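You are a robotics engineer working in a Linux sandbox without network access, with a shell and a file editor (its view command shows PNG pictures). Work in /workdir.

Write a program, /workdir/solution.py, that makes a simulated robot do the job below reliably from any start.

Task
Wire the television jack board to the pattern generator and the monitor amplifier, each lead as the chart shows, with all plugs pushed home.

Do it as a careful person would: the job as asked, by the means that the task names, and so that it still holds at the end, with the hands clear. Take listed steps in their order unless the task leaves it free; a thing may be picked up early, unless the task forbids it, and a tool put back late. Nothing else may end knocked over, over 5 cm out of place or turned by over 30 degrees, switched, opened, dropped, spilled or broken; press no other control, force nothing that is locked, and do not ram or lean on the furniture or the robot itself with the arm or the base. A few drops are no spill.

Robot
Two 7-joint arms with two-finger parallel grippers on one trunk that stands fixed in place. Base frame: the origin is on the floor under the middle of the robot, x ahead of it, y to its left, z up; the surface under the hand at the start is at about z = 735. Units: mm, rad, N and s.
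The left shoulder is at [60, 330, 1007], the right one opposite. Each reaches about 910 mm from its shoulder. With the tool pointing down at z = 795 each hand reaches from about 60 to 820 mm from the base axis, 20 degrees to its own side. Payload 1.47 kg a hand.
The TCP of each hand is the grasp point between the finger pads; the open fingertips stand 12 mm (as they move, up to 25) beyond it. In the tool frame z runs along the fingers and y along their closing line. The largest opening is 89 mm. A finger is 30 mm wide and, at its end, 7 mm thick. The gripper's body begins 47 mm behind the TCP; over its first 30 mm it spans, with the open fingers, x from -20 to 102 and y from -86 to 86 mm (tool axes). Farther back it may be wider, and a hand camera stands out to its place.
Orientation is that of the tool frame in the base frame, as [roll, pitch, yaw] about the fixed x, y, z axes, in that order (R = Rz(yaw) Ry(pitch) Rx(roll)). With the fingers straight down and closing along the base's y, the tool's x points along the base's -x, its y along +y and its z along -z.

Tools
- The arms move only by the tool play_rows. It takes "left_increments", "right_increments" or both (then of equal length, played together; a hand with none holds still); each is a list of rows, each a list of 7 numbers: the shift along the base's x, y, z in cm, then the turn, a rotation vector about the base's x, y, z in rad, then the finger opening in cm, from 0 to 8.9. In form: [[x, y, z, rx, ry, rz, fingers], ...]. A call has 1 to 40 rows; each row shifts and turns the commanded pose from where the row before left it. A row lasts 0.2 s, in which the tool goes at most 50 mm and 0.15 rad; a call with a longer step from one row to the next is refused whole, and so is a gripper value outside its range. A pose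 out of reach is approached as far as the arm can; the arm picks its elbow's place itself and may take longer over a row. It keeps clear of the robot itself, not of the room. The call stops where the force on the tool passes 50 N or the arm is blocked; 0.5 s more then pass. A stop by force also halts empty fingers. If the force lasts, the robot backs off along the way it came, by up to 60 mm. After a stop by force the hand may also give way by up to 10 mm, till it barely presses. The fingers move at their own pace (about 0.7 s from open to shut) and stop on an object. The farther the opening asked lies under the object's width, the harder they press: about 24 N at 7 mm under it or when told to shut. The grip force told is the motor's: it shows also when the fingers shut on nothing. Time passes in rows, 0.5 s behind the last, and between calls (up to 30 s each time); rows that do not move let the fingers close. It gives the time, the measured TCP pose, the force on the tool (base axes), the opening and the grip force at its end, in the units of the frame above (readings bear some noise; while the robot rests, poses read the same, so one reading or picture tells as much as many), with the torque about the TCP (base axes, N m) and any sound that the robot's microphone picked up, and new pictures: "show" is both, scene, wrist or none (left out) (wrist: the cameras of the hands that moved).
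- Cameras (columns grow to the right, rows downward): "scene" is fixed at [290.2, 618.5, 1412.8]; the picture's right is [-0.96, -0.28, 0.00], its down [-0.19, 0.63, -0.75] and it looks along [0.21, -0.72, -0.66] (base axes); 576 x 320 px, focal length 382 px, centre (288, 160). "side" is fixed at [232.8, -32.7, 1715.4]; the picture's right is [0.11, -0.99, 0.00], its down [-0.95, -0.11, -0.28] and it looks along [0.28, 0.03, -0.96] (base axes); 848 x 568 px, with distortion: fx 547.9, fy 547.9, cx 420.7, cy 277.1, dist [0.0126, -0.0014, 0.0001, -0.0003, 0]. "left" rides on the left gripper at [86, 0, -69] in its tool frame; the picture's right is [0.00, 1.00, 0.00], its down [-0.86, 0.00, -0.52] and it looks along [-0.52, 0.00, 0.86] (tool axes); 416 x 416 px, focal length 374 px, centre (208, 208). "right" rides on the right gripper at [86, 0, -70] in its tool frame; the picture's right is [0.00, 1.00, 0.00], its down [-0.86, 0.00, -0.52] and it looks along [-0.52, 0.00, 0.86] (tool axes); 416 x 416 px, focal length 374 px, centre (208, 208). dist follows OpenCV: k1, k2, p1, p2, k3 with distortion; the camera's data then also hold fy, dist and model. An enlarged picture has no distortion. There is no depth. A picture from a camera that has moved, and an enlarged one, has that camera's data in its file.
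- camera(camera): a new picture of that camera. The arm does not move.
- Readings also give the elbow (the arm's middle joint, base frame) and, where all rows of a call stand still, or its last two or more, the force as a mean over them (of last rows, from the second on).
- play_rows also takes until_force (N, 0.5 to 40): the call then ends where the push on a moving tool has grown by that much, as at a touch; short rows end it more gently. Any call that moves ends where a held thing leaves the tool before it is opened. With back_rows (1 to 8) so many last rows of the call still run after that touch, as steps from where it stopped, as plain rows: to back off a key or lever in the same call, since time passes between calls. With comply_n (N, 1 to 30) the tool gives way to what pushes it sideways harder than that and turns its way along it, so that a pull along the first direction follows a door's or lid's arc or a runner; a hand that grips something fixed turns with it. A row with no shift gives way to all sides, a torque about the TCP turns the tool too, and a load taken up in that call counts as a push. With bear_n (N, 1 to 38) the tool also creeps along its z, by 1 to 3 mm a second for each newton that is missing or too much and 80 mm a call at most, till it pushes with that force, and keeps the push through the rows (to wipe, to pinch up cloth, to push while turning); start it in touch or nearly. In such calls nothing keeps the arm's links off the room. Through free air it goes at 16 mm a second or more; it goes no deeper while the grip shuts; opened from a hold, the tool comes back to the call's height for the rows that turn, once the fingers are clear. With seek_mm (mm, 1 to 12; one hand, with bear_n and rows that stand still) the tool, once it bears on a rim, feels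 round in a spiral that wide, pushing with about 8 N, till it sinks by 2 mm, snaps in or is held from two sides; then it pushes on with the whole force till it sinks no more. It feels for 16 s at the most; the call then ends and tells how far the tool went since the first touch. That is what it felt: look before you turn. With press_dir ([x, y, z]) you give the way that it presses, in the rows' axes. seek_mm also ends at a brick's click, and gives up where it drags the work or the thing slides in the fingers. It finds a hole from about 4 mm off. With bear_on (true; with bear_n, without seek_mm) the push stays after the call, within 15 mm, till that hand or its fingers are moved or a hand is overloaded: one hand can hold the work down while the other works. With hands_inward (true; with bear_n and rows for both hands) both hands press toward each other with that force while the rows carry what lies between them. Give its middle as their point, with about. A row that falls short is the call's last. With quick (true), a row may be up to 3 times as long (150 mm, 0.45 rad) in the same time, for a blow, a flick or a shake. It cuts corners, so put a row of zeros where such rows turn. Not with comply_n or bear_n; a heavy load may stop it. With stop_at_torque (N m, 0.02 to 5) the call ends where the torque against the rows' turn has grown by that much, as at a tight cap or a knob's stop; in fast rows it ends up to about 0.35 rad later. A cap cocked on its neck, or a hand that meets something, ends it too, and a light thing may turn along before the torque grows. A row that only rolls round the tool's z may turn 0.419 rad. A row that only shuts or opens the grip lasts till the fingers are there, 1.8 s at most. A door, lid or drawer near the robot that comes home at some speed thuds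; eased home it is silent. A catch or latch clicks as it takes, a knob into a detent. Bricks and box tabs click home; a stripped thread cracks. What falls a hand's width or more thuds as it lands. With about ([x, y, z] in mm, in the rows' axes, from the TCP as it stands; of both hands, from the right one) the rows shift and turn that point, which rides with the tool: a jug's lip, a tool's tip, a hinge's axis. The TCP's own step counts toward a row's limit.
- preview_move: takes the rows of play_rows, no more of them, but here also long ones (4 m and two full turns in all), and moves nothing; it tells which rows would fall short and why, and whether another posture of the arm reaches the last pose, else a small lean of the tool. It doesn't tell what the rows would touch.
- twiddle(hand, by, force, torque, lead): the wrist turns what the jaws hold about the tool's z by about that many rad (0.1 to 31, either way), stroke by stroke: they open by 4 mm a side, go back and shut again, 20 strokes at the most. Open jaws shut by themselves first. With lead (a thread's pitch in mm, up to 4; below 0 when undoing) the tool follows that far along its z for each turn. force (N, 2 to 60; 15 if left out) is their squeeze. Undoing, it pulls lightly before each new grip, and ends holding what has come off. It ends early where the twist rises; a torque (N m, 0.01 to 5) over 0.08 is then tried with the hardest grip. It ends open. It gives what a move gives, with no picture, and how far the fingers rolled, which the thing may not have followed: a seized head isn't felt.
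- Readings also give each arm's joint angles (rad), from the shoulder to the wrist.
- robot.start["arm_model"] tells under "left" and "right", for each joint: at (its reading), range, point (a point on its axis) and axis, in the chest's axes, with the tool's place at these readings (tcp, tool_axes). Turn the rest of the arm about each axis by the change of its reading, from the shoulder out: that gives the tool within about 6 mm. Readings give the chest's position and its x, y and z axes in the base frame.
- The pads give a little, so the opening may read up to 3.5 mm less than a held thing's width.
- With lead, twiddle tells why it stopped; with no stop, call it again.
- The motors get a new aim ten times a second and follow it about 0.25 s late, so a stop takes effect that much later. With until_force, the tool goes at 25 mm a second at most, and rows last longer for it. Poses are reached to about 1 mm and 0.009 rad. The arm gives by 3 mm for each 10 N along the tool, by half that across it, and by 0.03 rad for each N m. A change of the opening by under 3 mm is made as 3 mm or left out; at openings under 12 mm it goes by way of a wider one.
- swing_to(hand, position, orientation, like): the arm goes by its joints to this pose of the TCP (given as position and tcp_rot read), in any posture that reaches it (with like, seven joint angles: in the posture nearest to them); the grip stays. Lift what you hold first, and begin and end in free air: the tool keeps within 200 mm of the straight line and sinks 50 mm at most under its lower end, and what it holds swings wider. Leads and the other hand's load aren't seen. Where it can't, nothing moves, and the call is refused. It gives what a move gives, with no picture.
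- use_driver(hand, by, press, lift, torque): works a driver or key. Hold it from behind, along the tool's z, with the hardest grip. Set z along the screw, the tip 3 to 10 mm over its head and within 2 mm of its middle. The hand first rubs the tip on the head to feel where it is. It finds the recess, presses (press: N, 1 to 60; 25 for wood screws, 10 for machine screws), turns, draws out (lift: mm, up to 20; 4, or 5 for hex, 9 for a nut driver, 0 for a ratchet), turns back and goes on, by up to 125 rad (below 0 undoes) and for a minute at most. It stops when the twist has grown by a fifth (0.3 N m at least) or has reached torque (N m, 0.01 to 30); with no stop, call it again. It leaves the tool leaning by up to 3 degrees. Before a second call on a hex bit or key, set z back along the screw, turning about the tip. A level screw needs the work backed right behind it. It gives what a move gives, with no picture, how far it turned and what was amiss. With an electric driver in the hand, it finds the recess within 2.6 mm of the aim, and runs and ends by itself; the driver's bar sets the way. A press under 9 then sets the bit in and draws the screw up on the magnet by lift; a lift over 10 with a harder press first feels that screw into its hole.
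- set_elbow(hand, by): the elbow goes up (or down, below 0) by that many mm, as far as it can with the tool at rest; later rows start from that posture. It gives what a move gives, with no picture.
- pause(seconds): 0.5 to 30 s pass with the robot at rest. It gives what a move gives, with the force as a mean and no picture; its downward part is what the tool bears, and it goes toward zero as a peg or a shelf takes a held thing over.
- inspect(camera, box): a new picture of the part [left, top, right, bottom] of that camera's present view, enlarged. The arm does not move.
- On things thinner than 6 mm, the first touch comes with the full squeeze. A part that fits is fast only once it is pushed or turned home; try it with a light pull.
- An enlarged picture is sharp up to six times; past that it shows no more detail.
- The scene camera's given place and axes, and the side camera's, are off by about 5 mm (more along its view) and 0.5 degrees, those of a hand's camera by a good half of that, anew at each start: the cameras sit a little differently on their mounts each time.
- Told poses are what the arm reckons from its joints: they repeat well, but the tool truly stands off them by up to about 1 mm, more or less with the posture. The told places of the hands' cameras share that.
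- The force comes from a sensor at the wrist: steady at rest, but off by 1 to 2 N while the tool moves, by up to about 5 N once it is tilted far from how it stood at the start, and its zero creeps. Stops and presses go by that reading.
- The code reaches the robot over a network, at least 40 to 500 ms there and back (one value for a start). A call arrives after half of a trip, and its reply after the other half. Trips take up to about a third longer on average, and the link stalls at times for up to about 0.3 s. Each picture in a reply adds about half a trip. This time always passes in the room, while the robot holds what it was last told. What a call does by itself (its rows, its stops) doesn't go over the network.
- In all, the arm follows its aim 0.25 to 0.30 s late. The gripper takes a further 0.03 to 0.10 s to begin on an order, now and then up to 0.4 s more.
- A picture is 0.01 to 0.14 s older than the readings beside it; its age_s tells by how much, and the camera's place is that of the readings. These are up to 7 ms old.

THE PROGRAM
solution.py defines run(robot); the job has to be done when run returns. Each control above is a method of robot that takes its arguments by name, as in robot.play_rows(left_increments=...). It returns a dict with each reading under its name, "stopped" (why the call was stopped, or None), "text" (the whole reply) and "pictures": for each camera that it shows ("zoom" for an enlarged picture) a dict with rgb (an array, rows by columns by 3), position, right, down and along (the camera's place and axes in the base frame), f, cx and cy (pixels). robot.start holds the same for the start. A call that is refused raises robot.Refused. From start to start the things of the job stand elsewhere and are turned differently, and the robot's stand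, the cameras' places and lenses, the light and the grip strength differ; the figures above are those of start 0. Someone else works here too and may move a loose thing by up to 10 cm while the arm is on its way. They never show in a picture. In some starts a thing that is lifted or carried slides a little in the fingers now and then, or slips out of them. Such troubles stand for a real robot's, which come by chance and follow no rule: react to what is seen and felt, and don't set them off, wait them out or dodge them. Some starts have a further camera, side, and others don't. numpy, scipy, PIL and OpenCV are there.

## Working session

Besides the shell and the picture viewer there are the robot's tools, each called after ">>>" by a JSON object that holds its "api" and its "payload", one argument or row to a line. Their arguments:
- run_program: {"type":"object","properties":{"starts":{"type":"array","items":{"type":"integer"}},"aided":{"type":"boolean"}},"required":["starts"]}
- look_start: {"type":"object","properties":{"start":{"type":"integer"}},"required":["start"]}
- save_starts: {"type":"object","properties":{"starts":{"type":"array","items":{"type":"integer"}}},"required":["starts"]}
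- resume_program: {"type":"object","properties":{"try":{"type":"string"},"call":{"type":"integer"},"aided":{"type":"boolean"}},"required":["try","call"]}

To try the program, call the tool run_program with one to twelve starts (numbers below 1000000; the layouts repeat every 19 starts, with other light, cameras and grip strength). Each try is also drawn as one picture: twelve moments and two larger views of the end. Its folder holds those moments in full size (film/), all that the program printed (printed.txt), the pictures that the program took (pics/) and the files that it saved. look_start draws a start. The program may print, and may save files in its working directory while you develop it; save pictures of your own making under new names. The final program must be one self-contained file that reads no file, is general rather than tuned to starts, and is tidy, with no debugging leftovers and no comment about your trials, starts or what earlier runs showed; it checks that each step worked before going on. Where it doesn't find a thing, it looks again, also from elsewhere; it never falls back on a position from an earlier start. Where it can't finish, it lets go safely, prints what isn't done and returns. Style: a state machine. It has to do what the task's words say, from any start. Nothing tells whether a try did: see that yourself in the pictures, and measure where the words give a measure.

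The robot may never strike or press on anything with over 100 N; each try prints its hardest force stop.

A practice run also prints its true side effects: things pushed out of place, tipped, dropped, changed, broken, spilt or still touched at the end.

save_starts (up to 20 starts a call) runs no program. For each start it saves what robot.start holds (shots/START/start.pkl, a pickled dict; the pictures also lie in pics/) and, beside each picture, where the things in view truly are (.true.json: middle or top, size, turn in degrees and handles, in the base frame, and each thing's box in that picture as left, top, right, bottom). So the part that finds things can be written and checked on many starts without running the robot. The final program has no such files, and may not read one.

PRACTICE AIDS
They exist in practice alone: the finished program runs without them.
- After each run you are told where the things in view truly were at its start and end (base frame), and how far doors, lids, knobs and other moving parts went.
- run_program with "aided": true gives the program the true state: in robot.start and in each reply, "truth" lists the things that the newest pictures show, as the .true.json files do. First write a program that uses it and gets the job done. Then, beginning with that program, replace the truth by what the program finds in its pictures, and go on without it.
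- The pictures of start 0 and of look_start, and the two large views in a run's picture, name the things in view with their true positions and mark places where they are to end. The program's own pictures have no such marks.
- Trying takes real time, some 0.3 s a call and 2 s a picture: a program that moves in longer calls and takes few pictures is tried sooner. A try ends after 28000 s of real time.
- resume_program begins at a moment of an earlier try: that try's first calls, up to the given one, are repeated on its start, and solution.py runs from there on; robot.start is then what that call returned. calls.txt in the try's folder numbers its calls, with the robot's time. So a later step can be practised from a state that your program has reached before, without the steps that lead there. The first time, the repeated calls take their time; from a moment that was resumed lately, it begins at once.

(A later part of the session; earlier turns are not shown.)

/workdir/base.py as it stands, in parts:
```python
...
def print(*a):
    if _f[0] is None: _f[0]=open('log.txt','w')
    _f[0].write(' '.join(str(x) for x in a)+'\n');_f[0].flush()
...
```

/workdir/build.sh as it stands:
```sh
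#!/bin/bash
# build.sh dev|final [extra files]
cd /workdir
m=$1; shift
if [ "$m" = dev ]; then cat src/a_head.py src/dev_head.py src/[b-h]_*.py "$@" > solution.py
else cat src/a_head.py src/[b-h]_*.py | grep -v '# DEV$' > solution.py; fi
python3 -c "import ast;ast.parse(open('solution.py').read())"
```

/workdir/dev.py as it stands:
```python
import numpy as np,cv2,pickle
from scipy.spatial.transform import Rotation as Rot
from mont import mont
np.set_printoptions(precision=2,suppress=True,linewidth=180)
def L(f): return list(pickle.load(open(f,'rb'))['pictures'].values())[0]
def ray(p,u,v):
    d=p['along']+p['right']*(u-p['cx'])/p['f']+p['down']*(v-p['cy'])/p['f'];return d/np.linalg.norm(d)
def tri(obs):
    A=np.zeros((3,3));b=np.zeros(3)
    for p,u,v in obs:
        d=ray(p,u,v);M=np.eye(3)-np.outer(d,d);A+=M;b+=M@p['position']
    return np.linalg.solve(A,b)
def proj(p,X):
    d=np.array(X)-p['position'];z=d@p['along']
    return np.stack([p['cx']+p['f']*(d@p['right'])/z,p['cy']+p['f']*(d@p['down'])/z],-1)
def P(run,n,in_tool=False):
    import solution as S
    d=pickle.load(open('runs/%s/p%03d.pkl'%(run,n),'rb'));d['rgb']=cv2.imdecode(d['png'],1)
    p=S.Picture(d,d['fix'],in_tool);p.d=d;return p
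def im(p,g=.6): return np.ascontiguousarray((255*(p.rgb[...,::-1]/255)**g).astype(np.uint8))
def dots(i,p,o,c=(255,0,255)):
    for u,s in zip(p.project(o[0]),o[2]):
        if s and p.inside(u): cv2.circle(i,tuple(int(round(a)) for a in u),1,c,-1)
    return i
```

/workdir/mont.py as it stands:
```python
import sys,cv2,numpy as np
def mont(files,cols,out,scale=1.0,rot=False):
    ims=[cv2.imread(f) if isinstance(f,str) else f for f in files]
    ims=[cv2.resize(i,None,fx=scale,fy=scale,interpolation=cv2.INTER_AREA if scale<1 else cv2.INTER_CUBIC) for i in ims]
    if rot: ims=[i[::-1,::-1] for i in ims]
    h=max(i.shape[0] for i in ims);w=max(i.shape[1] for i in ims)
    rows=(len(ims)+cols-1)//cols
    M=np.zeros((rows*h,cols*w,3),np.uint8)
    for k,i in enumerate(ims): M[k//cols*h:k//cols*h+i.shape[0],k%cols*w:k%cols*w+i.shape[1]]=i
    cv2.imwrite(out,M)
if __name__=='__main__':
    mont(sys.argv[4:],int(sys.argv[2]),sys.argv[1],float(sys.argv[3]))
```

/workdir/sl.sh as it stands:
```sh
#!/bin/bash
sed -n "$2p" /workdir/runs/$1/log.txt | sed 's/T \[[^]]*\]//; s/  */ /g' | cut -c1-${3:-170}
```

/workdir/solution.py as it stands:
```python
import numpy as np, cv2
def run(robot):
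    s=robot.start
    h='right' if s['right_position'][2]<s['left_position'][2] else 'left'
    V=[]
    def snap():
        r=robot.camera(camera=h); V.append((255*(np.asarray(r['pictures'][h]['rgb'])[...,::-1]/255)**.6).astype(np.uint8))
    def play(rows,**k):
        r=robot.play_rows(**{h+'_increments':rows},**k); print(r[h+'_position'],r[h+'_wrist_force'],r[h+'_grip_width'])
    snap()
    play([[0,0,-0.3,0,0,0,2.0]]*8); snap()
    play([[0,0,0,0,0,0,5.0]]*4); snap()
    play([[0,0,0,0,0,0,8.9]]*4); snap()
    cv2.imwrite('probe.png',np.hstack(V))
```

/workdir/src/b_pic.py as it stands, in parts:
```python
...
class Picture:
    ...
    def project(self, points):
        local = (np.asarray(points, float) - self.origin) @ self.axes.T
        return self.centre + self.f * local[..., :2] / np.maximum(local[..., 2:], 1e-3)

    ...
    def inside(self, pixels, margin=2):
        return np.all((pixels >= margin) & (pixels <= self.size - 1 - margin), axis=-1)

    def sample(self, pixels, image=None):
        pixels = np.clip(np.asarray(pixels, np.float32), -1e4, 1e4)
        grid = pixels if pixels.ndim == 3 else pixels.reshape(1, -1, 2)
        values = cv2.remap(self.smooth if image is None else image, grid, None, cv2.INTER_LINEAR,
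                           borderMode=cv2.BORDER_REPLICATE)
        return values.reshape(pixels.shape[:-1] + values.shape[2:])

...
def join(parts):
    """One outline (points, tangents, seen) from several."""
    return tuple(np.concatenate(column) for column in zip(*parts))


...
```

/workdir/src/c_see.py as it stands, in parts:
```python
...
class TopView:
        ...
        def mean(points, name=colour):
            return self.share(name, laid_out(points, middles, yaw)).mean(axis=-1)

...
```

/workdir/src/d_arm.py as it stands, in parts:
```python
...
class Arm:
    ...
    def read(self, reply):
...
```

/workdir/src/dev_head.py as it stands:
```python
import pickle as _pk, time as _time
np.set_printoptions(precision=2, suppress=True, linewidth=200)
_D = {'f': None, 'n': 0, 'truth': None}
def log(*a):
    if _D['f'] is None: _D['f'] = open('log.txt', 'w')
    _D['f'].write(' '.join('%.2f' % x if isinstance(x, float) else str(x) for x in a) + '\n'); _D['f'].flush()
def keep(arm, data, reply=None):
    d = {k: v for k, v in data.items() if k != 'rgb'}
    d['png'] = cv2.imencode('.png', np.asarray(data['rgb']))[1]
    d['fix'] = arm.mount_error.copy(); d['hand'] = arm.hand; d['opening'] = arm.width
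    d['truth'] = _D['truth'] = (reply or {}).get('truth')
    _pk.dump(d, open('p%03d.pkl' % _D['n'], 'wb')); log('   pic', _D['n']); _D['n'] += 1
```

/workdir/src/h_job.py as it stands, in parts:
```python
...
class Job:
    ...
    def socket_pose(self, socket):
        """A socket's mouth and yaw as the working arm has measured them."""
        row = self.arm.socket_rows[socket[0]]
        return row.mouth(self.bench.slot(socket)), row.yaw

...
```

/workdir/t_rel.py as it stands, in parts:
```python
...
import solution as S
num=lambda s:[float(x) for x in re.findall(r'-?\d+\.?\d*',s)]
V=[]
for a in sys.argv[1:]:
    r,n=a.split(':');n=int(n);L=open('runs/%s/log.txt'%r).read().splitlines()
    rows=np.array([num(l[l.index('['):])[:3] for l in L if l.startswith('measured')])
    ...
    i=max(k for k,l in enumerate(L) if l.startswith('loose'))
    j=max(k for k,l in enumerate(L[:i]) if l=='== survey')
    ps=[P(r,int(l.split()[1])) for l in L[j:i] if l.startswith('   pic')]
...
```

View /workdir/v/a.png

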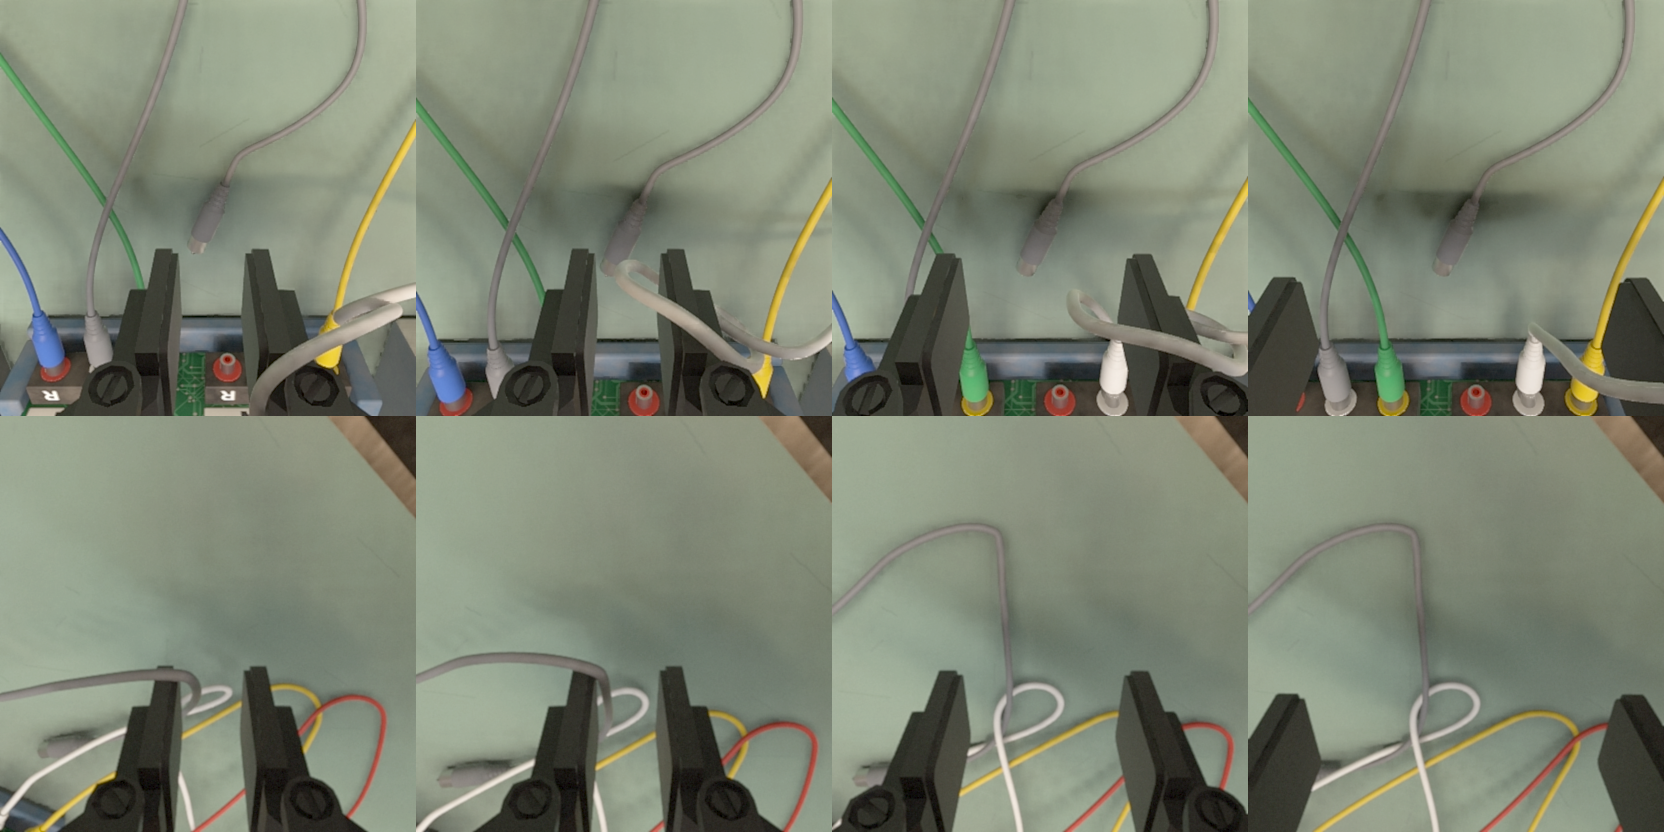

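```bash
cd /workdir && cat > t_seq.py <<'EOF'
# t_seq.py run first last -> top views of successive surveys
import sys,re
from dev import *
num=lambda s:[float(x) for x in re.findall(r'-?\d+\.?\d*',s)]
def top(r,L,j,o,mm=1.45):
    ps=[]
    for l in L[j+1:]:
        if l.startswith(('loose','==')): break
        if l.startswith('   pic'): ps.append(P(r,int(l.split()[1])))
    if not ps: return None
    x,y=np.meshgrid(o[0]+50-np.arange(int(340/mm))*mm,o[1]+380-np.arange(int(760/mm))*mm,indexing='ij')
    C=np.dstack([x,y,x*0+o[2]-30]);I=np.zeros(C.shape,np.float32);best=np.full(x.shape,1e9)
    for p in ps[:2]:
        u=p.project(C);d=np.where(p.inside(u),np.abs(u[...,0]-208),1e9);m=d<best;I[m]=p.sample(u,p.rgb)[m];best=np.minimum(best,d)
    return np.ascontiguousarray((255*np.clip(I[...,::-1]/np.percentile(I,98),0,1)**.8).astype(np.uint8))
V=[]
for a in sys.argv[1:]:
    r,ks=a.split(':');L=open('runs/%s/log.txt'%r).read().splitlines()
    D={l.split('[')[0].split(' ',2)[2]:num(l[l.index('['):])[:3] for l in L if l.startswith('measured')};o=np.mean(list(D.values()),0)
    J=[k for k,l in enumerate(L) if (l=='== survey' and L[k+1][:2]!='==') or l=='== finish']
    for k in eval('list(np.r_[%s])'%ks.replace('..',':')):
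        if k>=len(J): continue
        I=top(r,L,J[k],o)
        if I is None: continue
        c=next((l for l in L[J[k]:] if l.startswith('CHOSE')),'x end')
        cv2.putText(I,'%s #%d %s %s'%(r[9:],k,c.split()[1],' '.join(re.findall(r"'([A-Z ]+)'",c))),(3,228),0,.45,(0,0,160));V.append(I)
mont(V,3,'v/a.png')
EOF
./build.sh dev; python3 t_seq.py 015_start35:3..13 015_start19:5..10
```

```text
(no output)
```

View /workdir/v/a.png

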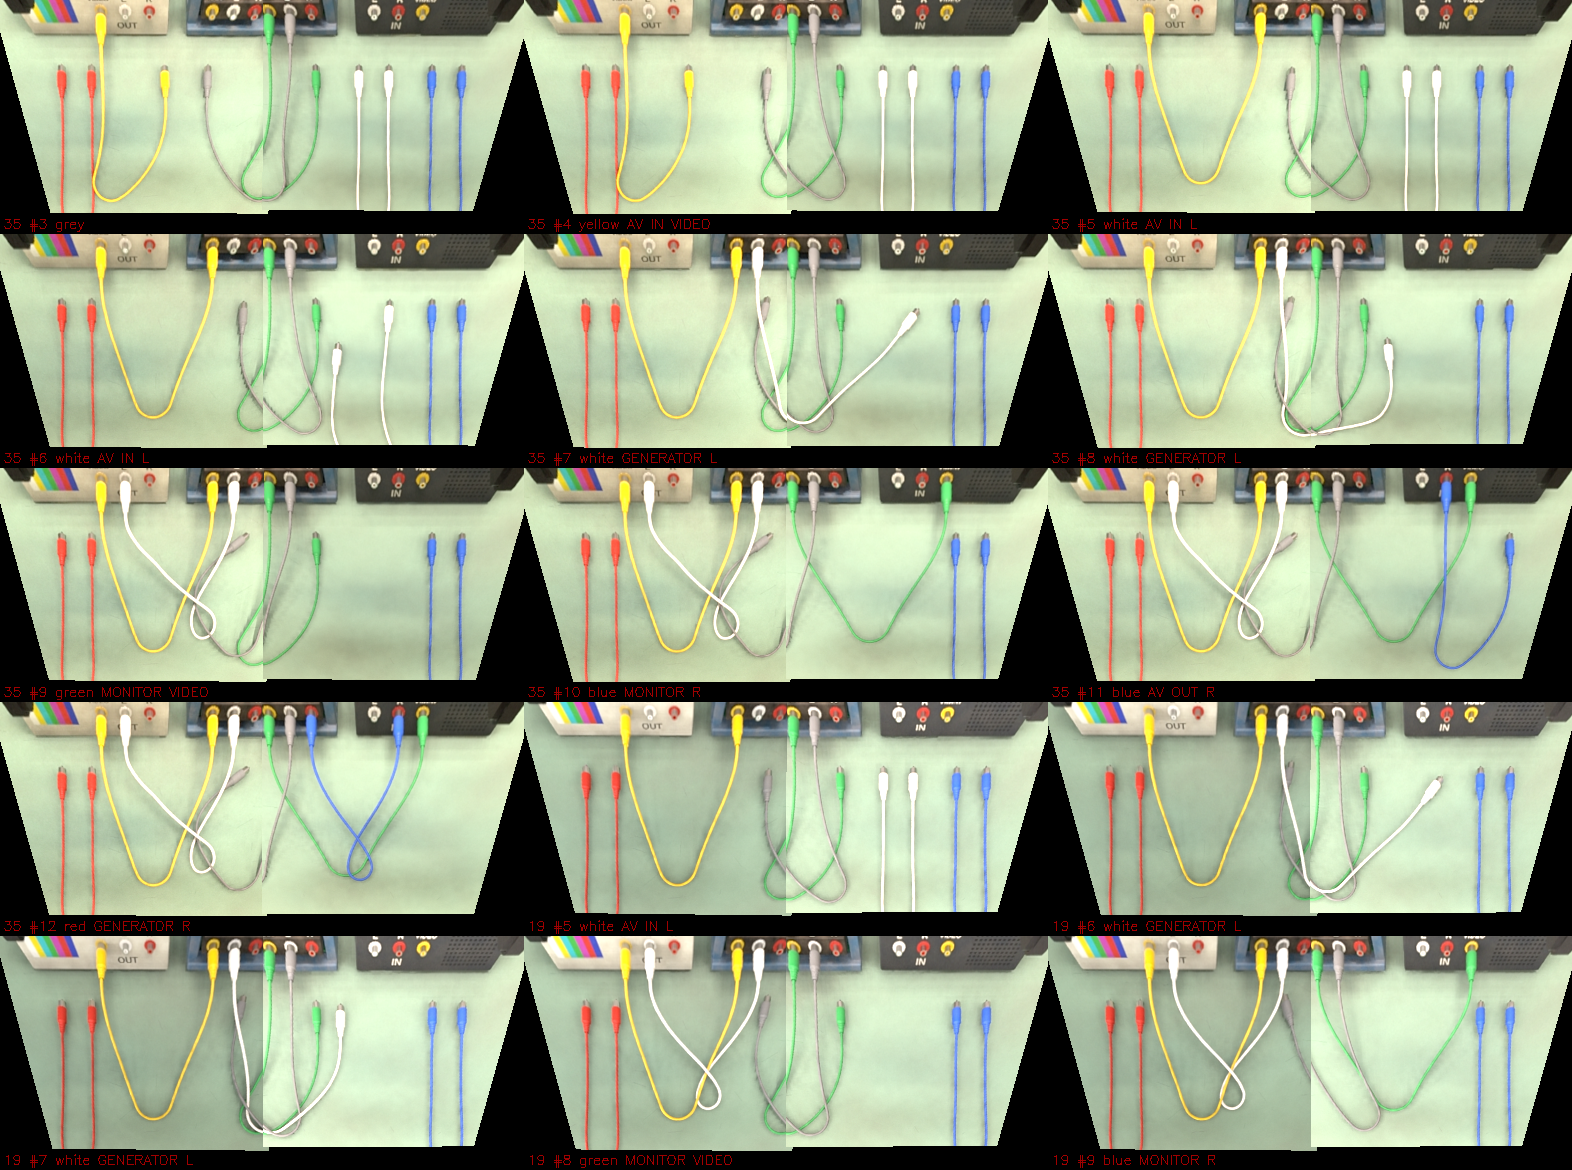

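```bash
cd /workdir && ./sl.sh 015_start35 592,615 100; grep -E " 5[2-6][0-9]\.[0-9]" runs/015_start35/calls.txt | grep play | tr '\n' ' ' | sed 's/ s play_rows/;/g'
```

```text
l t=590.5 [ 559.1 -133.5 771.9] [ 5.9 -0.1 0. ] F [0.1 0.7 1. ] w 20.30 0.10 stopped in row 11 (left
touch 0.14
l t=591.6 [ 559.2 -133.2 773.2] [ 5.9 -0.1 -0.1] F [0.3 0.6 0.3] w 20.30 0.00 
l t=593.1 [ 559.7 -132.8 773.6] [ 5.9 0.3 -0.2] F [0.1 0.7 1.5] w 13.30 28.20 
l t=595.1 [ 559.5 -132.7 838. ] [ 5.9 0.3 -0.2] F [0.4 0.4 0. ] w 13.30 27.90 
== carry
 pic 113
held [-23.89 -0. 19.96] -> [-23.77 -0.01 19.98] 0.52 0.92
l t=600.5 [609.9 173. 839.9] [-0.4 -0.4 0.1] F [0.3 0.6 0.1] w 13.30 28.10 
l t=602.3 [650.7 173.3 838.7] [-0.4 0. -0.1] F [0. 0.6 0.2] w 13.30 28.20 
 pic 114
held [-23.77 -0.01 19.98] -> [-23.65 -0.03 19.98] 0.28 0.75
l t=605.4 [651.5 173.1 808.8] [-0.4 0.2 -0.1] F [0.1 0.6 0.4] w 13.30 28.20 
 pic 115
held [-23.65 -0.03 19.98] -> [-23.69 -0.06 19.93] 0.46 0.75
 pic 116
ahead [-0. -0.17 -0.24] 0.86
== insert
l t=607.4 [653.7 173. 808. ] [-0.4 0. -0.1] F [0.1 0.5 0.3] w 13.30 27.90 
l t=608.4 [652.4 172.4 809.1] [-0.4 0. -0.1] F [0.2 0.7 0.4] w 13.30 27.70 
l t=609.4 [653.7 173. 807.7] [-0.4 0. -0.1] F [-0.1 0.6 0.3] w 13.30 28.30 
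l t=611.0 [656.4 173. 808.4] [-0.4 0. -0.1] F [0. 0.7 0.4] w 13.30 28.00 stopped in row 4 (left hand
 depth -3.8 [0.1 0.1 0.1]
l t=612.1 [656.6 172.9 808.4] [-0.6 0.2 -0.1] F [-3. 0.8 2.7] w 13.30 28.30 
338 522.4; 340 526.8; 341 528.4; 343 533.0; 345 535.0; 347 537.7; 348 540.6; 349 543.8; 350 544.9; 351 546.3; 352 548.3; 353 550.8; 354 552.8; 355 555.8; 356 557.2; 357 559.4; 358 561.6; 360 565.1; 362 569.1; 
```

```bash
cd /workdir && grep -E " 595\.[0-9]" runs/015_start35/calls.txt; cat > probe_head.py <<'EOF'
import numpy as np, cv2
from scipy.spatial.transform import Rotation as R
class H:
    def __init__(s,robot,h,V):
        s.r,s.h,s.V=robot,h,V; s.rd(robot.start); s.o=0 if s.w<14 else s.w/10
    def rd(s,r): s.p=np.array(r[s.h+'_position']);s.w=r[s.h+'_grip_width'];s.F=r[s.h+'_wrist_force'];s.last=r
    def play(s,rows,**k): s.rd(s.r.play_rows(**{s.h+'_increments':rows},**k)); return not s.last['stopped']
    def go(s,p,step=18,turn=(0,0,0),**k):
        d=np.array(p)-s.p;n=int(max(np.ceil(np.linalg.norm(d)/step),np.linalg.norm(turn)/.13+1,1))
        return s.play([[*map(float,d/n/10),*[t/n for t in turn],s.o]]*n+[[0]*6+[s.o]]*2,**k)
    def snap(s,c=None):
        c=c or s.h;i=np.asarray(s.r.camera(camera=c)['pictures'][c]['rgb'])[::-1,::-1,::-1]
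        s.V.append(cv2.resize((255*(i/255)**.8).astype(np.uint8),(400,400)))
    def scene(s,box):
        i=np.asarray(s.r.inspect(camera='scene',box=box)['pictures']['zoom']['rgb'])[...,::-1]
        s.V.append(cv2.resize((255*(i/255)**.7).astype(np.uint8),(400,400)))
def save(V,c=4):
    V=V+[V[0]*0]*(-len(V)%c);cv2.imwrite('probe.png',np.vstack([np.hstack(V[i:i+c]) for i in range(0,len(V),c)]))
EOF
cat probe_head.py - > solution.py <<'EOF'
def run(robot):
    V=[];L=H(robot,'left',V);B=[170,10,370,210]
    L.go([560,-70,1016],turn=(0,0,-.1));L.snap();L.scene(B)
    L.go([560,130,1016]);L.snap();L.scene(B)
    L.go([560,173,900]);L.scene(B)
    L.go([610,173,839]);L.go([651,173,839]);L.snap();L.scene(B)
    Rr=H(robot,'right',V);Rr.go([500,-110,1030],40);Rr.snap()
    save(V)
EOF
```

```text
376 595.1 s play_rows
377 595.4 s inspect
```

>>> {"api": "resume_program", "payload": {
  "try": "015_start35",
  "call": 376
}}

```text
start 35: the program ran to its end; ended at 616 s after 14 calls; force stops 0; side effects: av white plug b is still touched; picture: runs/020_start35/film.png
truly, at the start (base frame, mm): yellow patch lead middle [498.0, 142.0, 748.0]; yellow patch plug middle [623.0, 164.0, 752.0], turned -90.0 degrees; yellow patch plug middle [623.0, 120.0, 752.0], turned -90.0 degrees; white patch lead middle [498.0, -182.0, 748.0]; white patch plug middle [622.0, -160.0, 752.0], turned -90.0 degrees; white patch plug middle [622.0, -204.0, 752.0], turned -90.0 degrees; red patch lead middle [498.0, 250.0, 748.0]; red patch plug middle [623.0, 272.0, 752.0], turned -90.0 degrees; red patch plug middle [623.0, 228.0, 752.0], turned -90.0 degrees; green patch lead middle [498.0, -74.0, 748.0]; green patch plug middle [622.0, -52.0, 752.0],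 turned -90.0 degrees; green patch plug middle [622.0, -96.0, 752.0], turned -90.0 degrees; grey patch lead middle [498.0, 34.0, 748.0]; grey patch plug middle [623.0, 56.0, 752.0], turned -90.0 degrees; grey patch plug middle [622.0, 12.0, 752.0], turned -90.0 degrees; blue patch lead middle [498.0, -290.0, 748.0]
truly, at the end (base frame, mm): yellow patch lead middle [555.0, 134.0, 766.0]; yellow patch plug middle [672.0, 205.0, 788.0], turned -90.0 degrees; yellow patch plug middle [673.0, 58.0, 788.0], turned -90.0 degrees; white patch lead middle [559.0, 98.0, 777.0]; white patch plug middle [673.0, 30.0, 788.0], turned -90.0 degrees; white patch plug middle [656.0, 174.0, 818.0], turned -90.0 degrees; red patch lead middle [498.0, 250.0, 748.0]; red patch plug middle [623.0, 272.0, 752.0], turned -90.0 degrees; red patch plug middle [623.0, 228.0, 752.0], turned -90.0 degrees; green patch lead middle [532.0, -43.0, 758.0]; green patch plug middle [673.0, -42.0, 788.0], turned -90.0 degrees; green patch plug middle [624.0, -97.0, 752.0], turned -90.0 degrees; grey patch lead middle [531.0, -45.0, 757.0]; grey patch plug middle [627.0, 7.0, 752.0], turned -100.0 degrees; grey patch plug middle [673.0, -70.0, 788.0], turned -90.0 degrees; blue patch lead middle [498.0, -290.0, 748.0]
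```

View /workdir/runs/020_start35/probe.png

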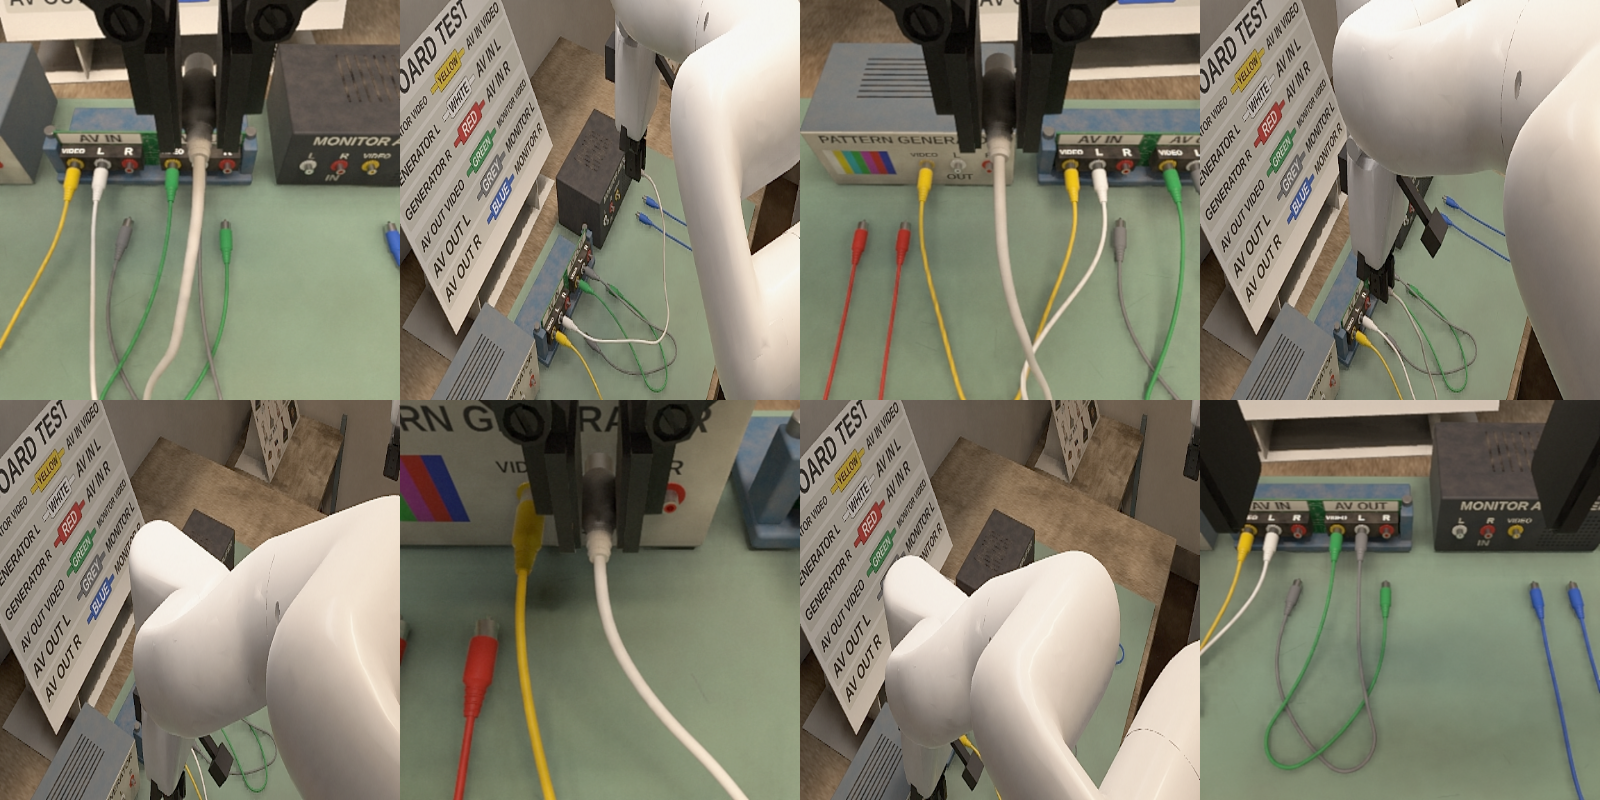

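```bash
cd /workdir && cat probe_head.py - > solution.py <<'EOF'
def run(robot):
    V=[];A=H(robot,'right',V);B=[215,70,325,180]
    def tr(name):
        ok=A.go(np.append(A.p[:2],960),until_force=5.0);print(name,ok,A.p,A.F,A.last.get('heard'));A.snap();A.scene(B)
        if not ok: A.go(A.p-[0,0,25])
        return ok
    A.go(A.p-[0,0,25])
    for name,o,turn,sh in (('wide',8.9,0,(0,0,0)),('shut',0,0,(0,0,0)),('over',2,0,(45,40,0)),('turn',0,-1.5,(0,0,0)),('back',8.9,1.5,(0,0,0))):
        A.o=o;A.play([[0]*6+[o]]*2);A.go(A.p+sh,turn=(0,0,turn),until_force=5.0)
        if tr(name): break
    save(V)
EOF
```

```text
(no output)
```

>>> {"api": "resume_program", "payload": {
  "try": "015_start35",
  "call": 608
}}

```text
start 35: the program ran to its end; ended at 968 s after 6 calls; force stops 0; side effects: none; picture: runs/021_start35/film.png
truly, at the start (base frame, mm): yellow patch lead middle [498.0, 142.0, 748.0]; yellow patch plug middle [623.0, 164.0, 752.0], turned -90.0 degrees; yellow patch plug middle [623.0, 120.0, 752.0], turned -90.0 degrees; white patch lead middle [498.0, -182.0, 748.0]; white patch plug middle [622.0, -160.0, 752.0], turned -90.0 degrees; white patch plug middle [622.0, -204.0, 752.0], turned -90.0 degrees; red patch lead middle [498.0, 250.0, 748.0]; red patch plug middle [623.0, 272.0, 752.0], turned -90.0 degrees; red patch plug middle [623.0, 228.0, 752.0], turned -90.0 degrees; green patch lead middle [498.0, -74.0, 748.0]; green patch plug middle [622.0, -52.0, 752.0], turned -90.0 degrees; green patch plug middle [622.0, -96.0, 752.0], turned -90.0 degrees; grey patch lead middle [498.0, 34.0, 748.0]; grey patch plug middle [623.0, 56.0, 752.0], turned -90.0 degrees; grey patch plug middle [622.0, 12.0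, 752.0], turned -90.0 degrees; blue patch lead middle [498.0, -290.0, 748.0]
truly, at the end (base frame, mm): yellow patch lead middle [555.0, 133.0, 766.0]; yellow patch plug middle [673.0, 205.0, 788.0], turned -90.0 degrees; yellow patch plug middle [673.0, 58.0, 788.0], turned -90.0 degrees; white patch lead middle [617.0, 61.0, 814.0]; white patch plug middle [674.0, 30.0, 784.0], turned -89.0 degrees; white patch plug middle [673.0, 173.0, 788.0], turned -90.0 degrees; red patch lead middle [531.0, 188.0, 758.0]; red patch plug middle [623.0, 272.0, 752.0], turned -90.0 degrees; red patch plug middle [673.0, 141.0, 788.0], turned -90.0 degrees; green patch lead middle [561.0, -142.0, 766.0]; green patch plug middle [673.0, -42.0, 788.0], turned -90.0 degrees; green patch plug middle [673.0, -245.0, 788.0], turned -90.0 degrees; grey patch lead middle [537.0, -3.0, 758.0]; grey patch plug middle [614.0, -9.0, 752.0], turned -112.0 degrees; grey patch plug middle [673.0, -70.0, 788.0], turned -90.0 degrees; blue patch lead middle [560.0, -157.0, 768.0]
wide True [586.6  -7.2 960.4] [0.2, 0.1, -0.1] None
```

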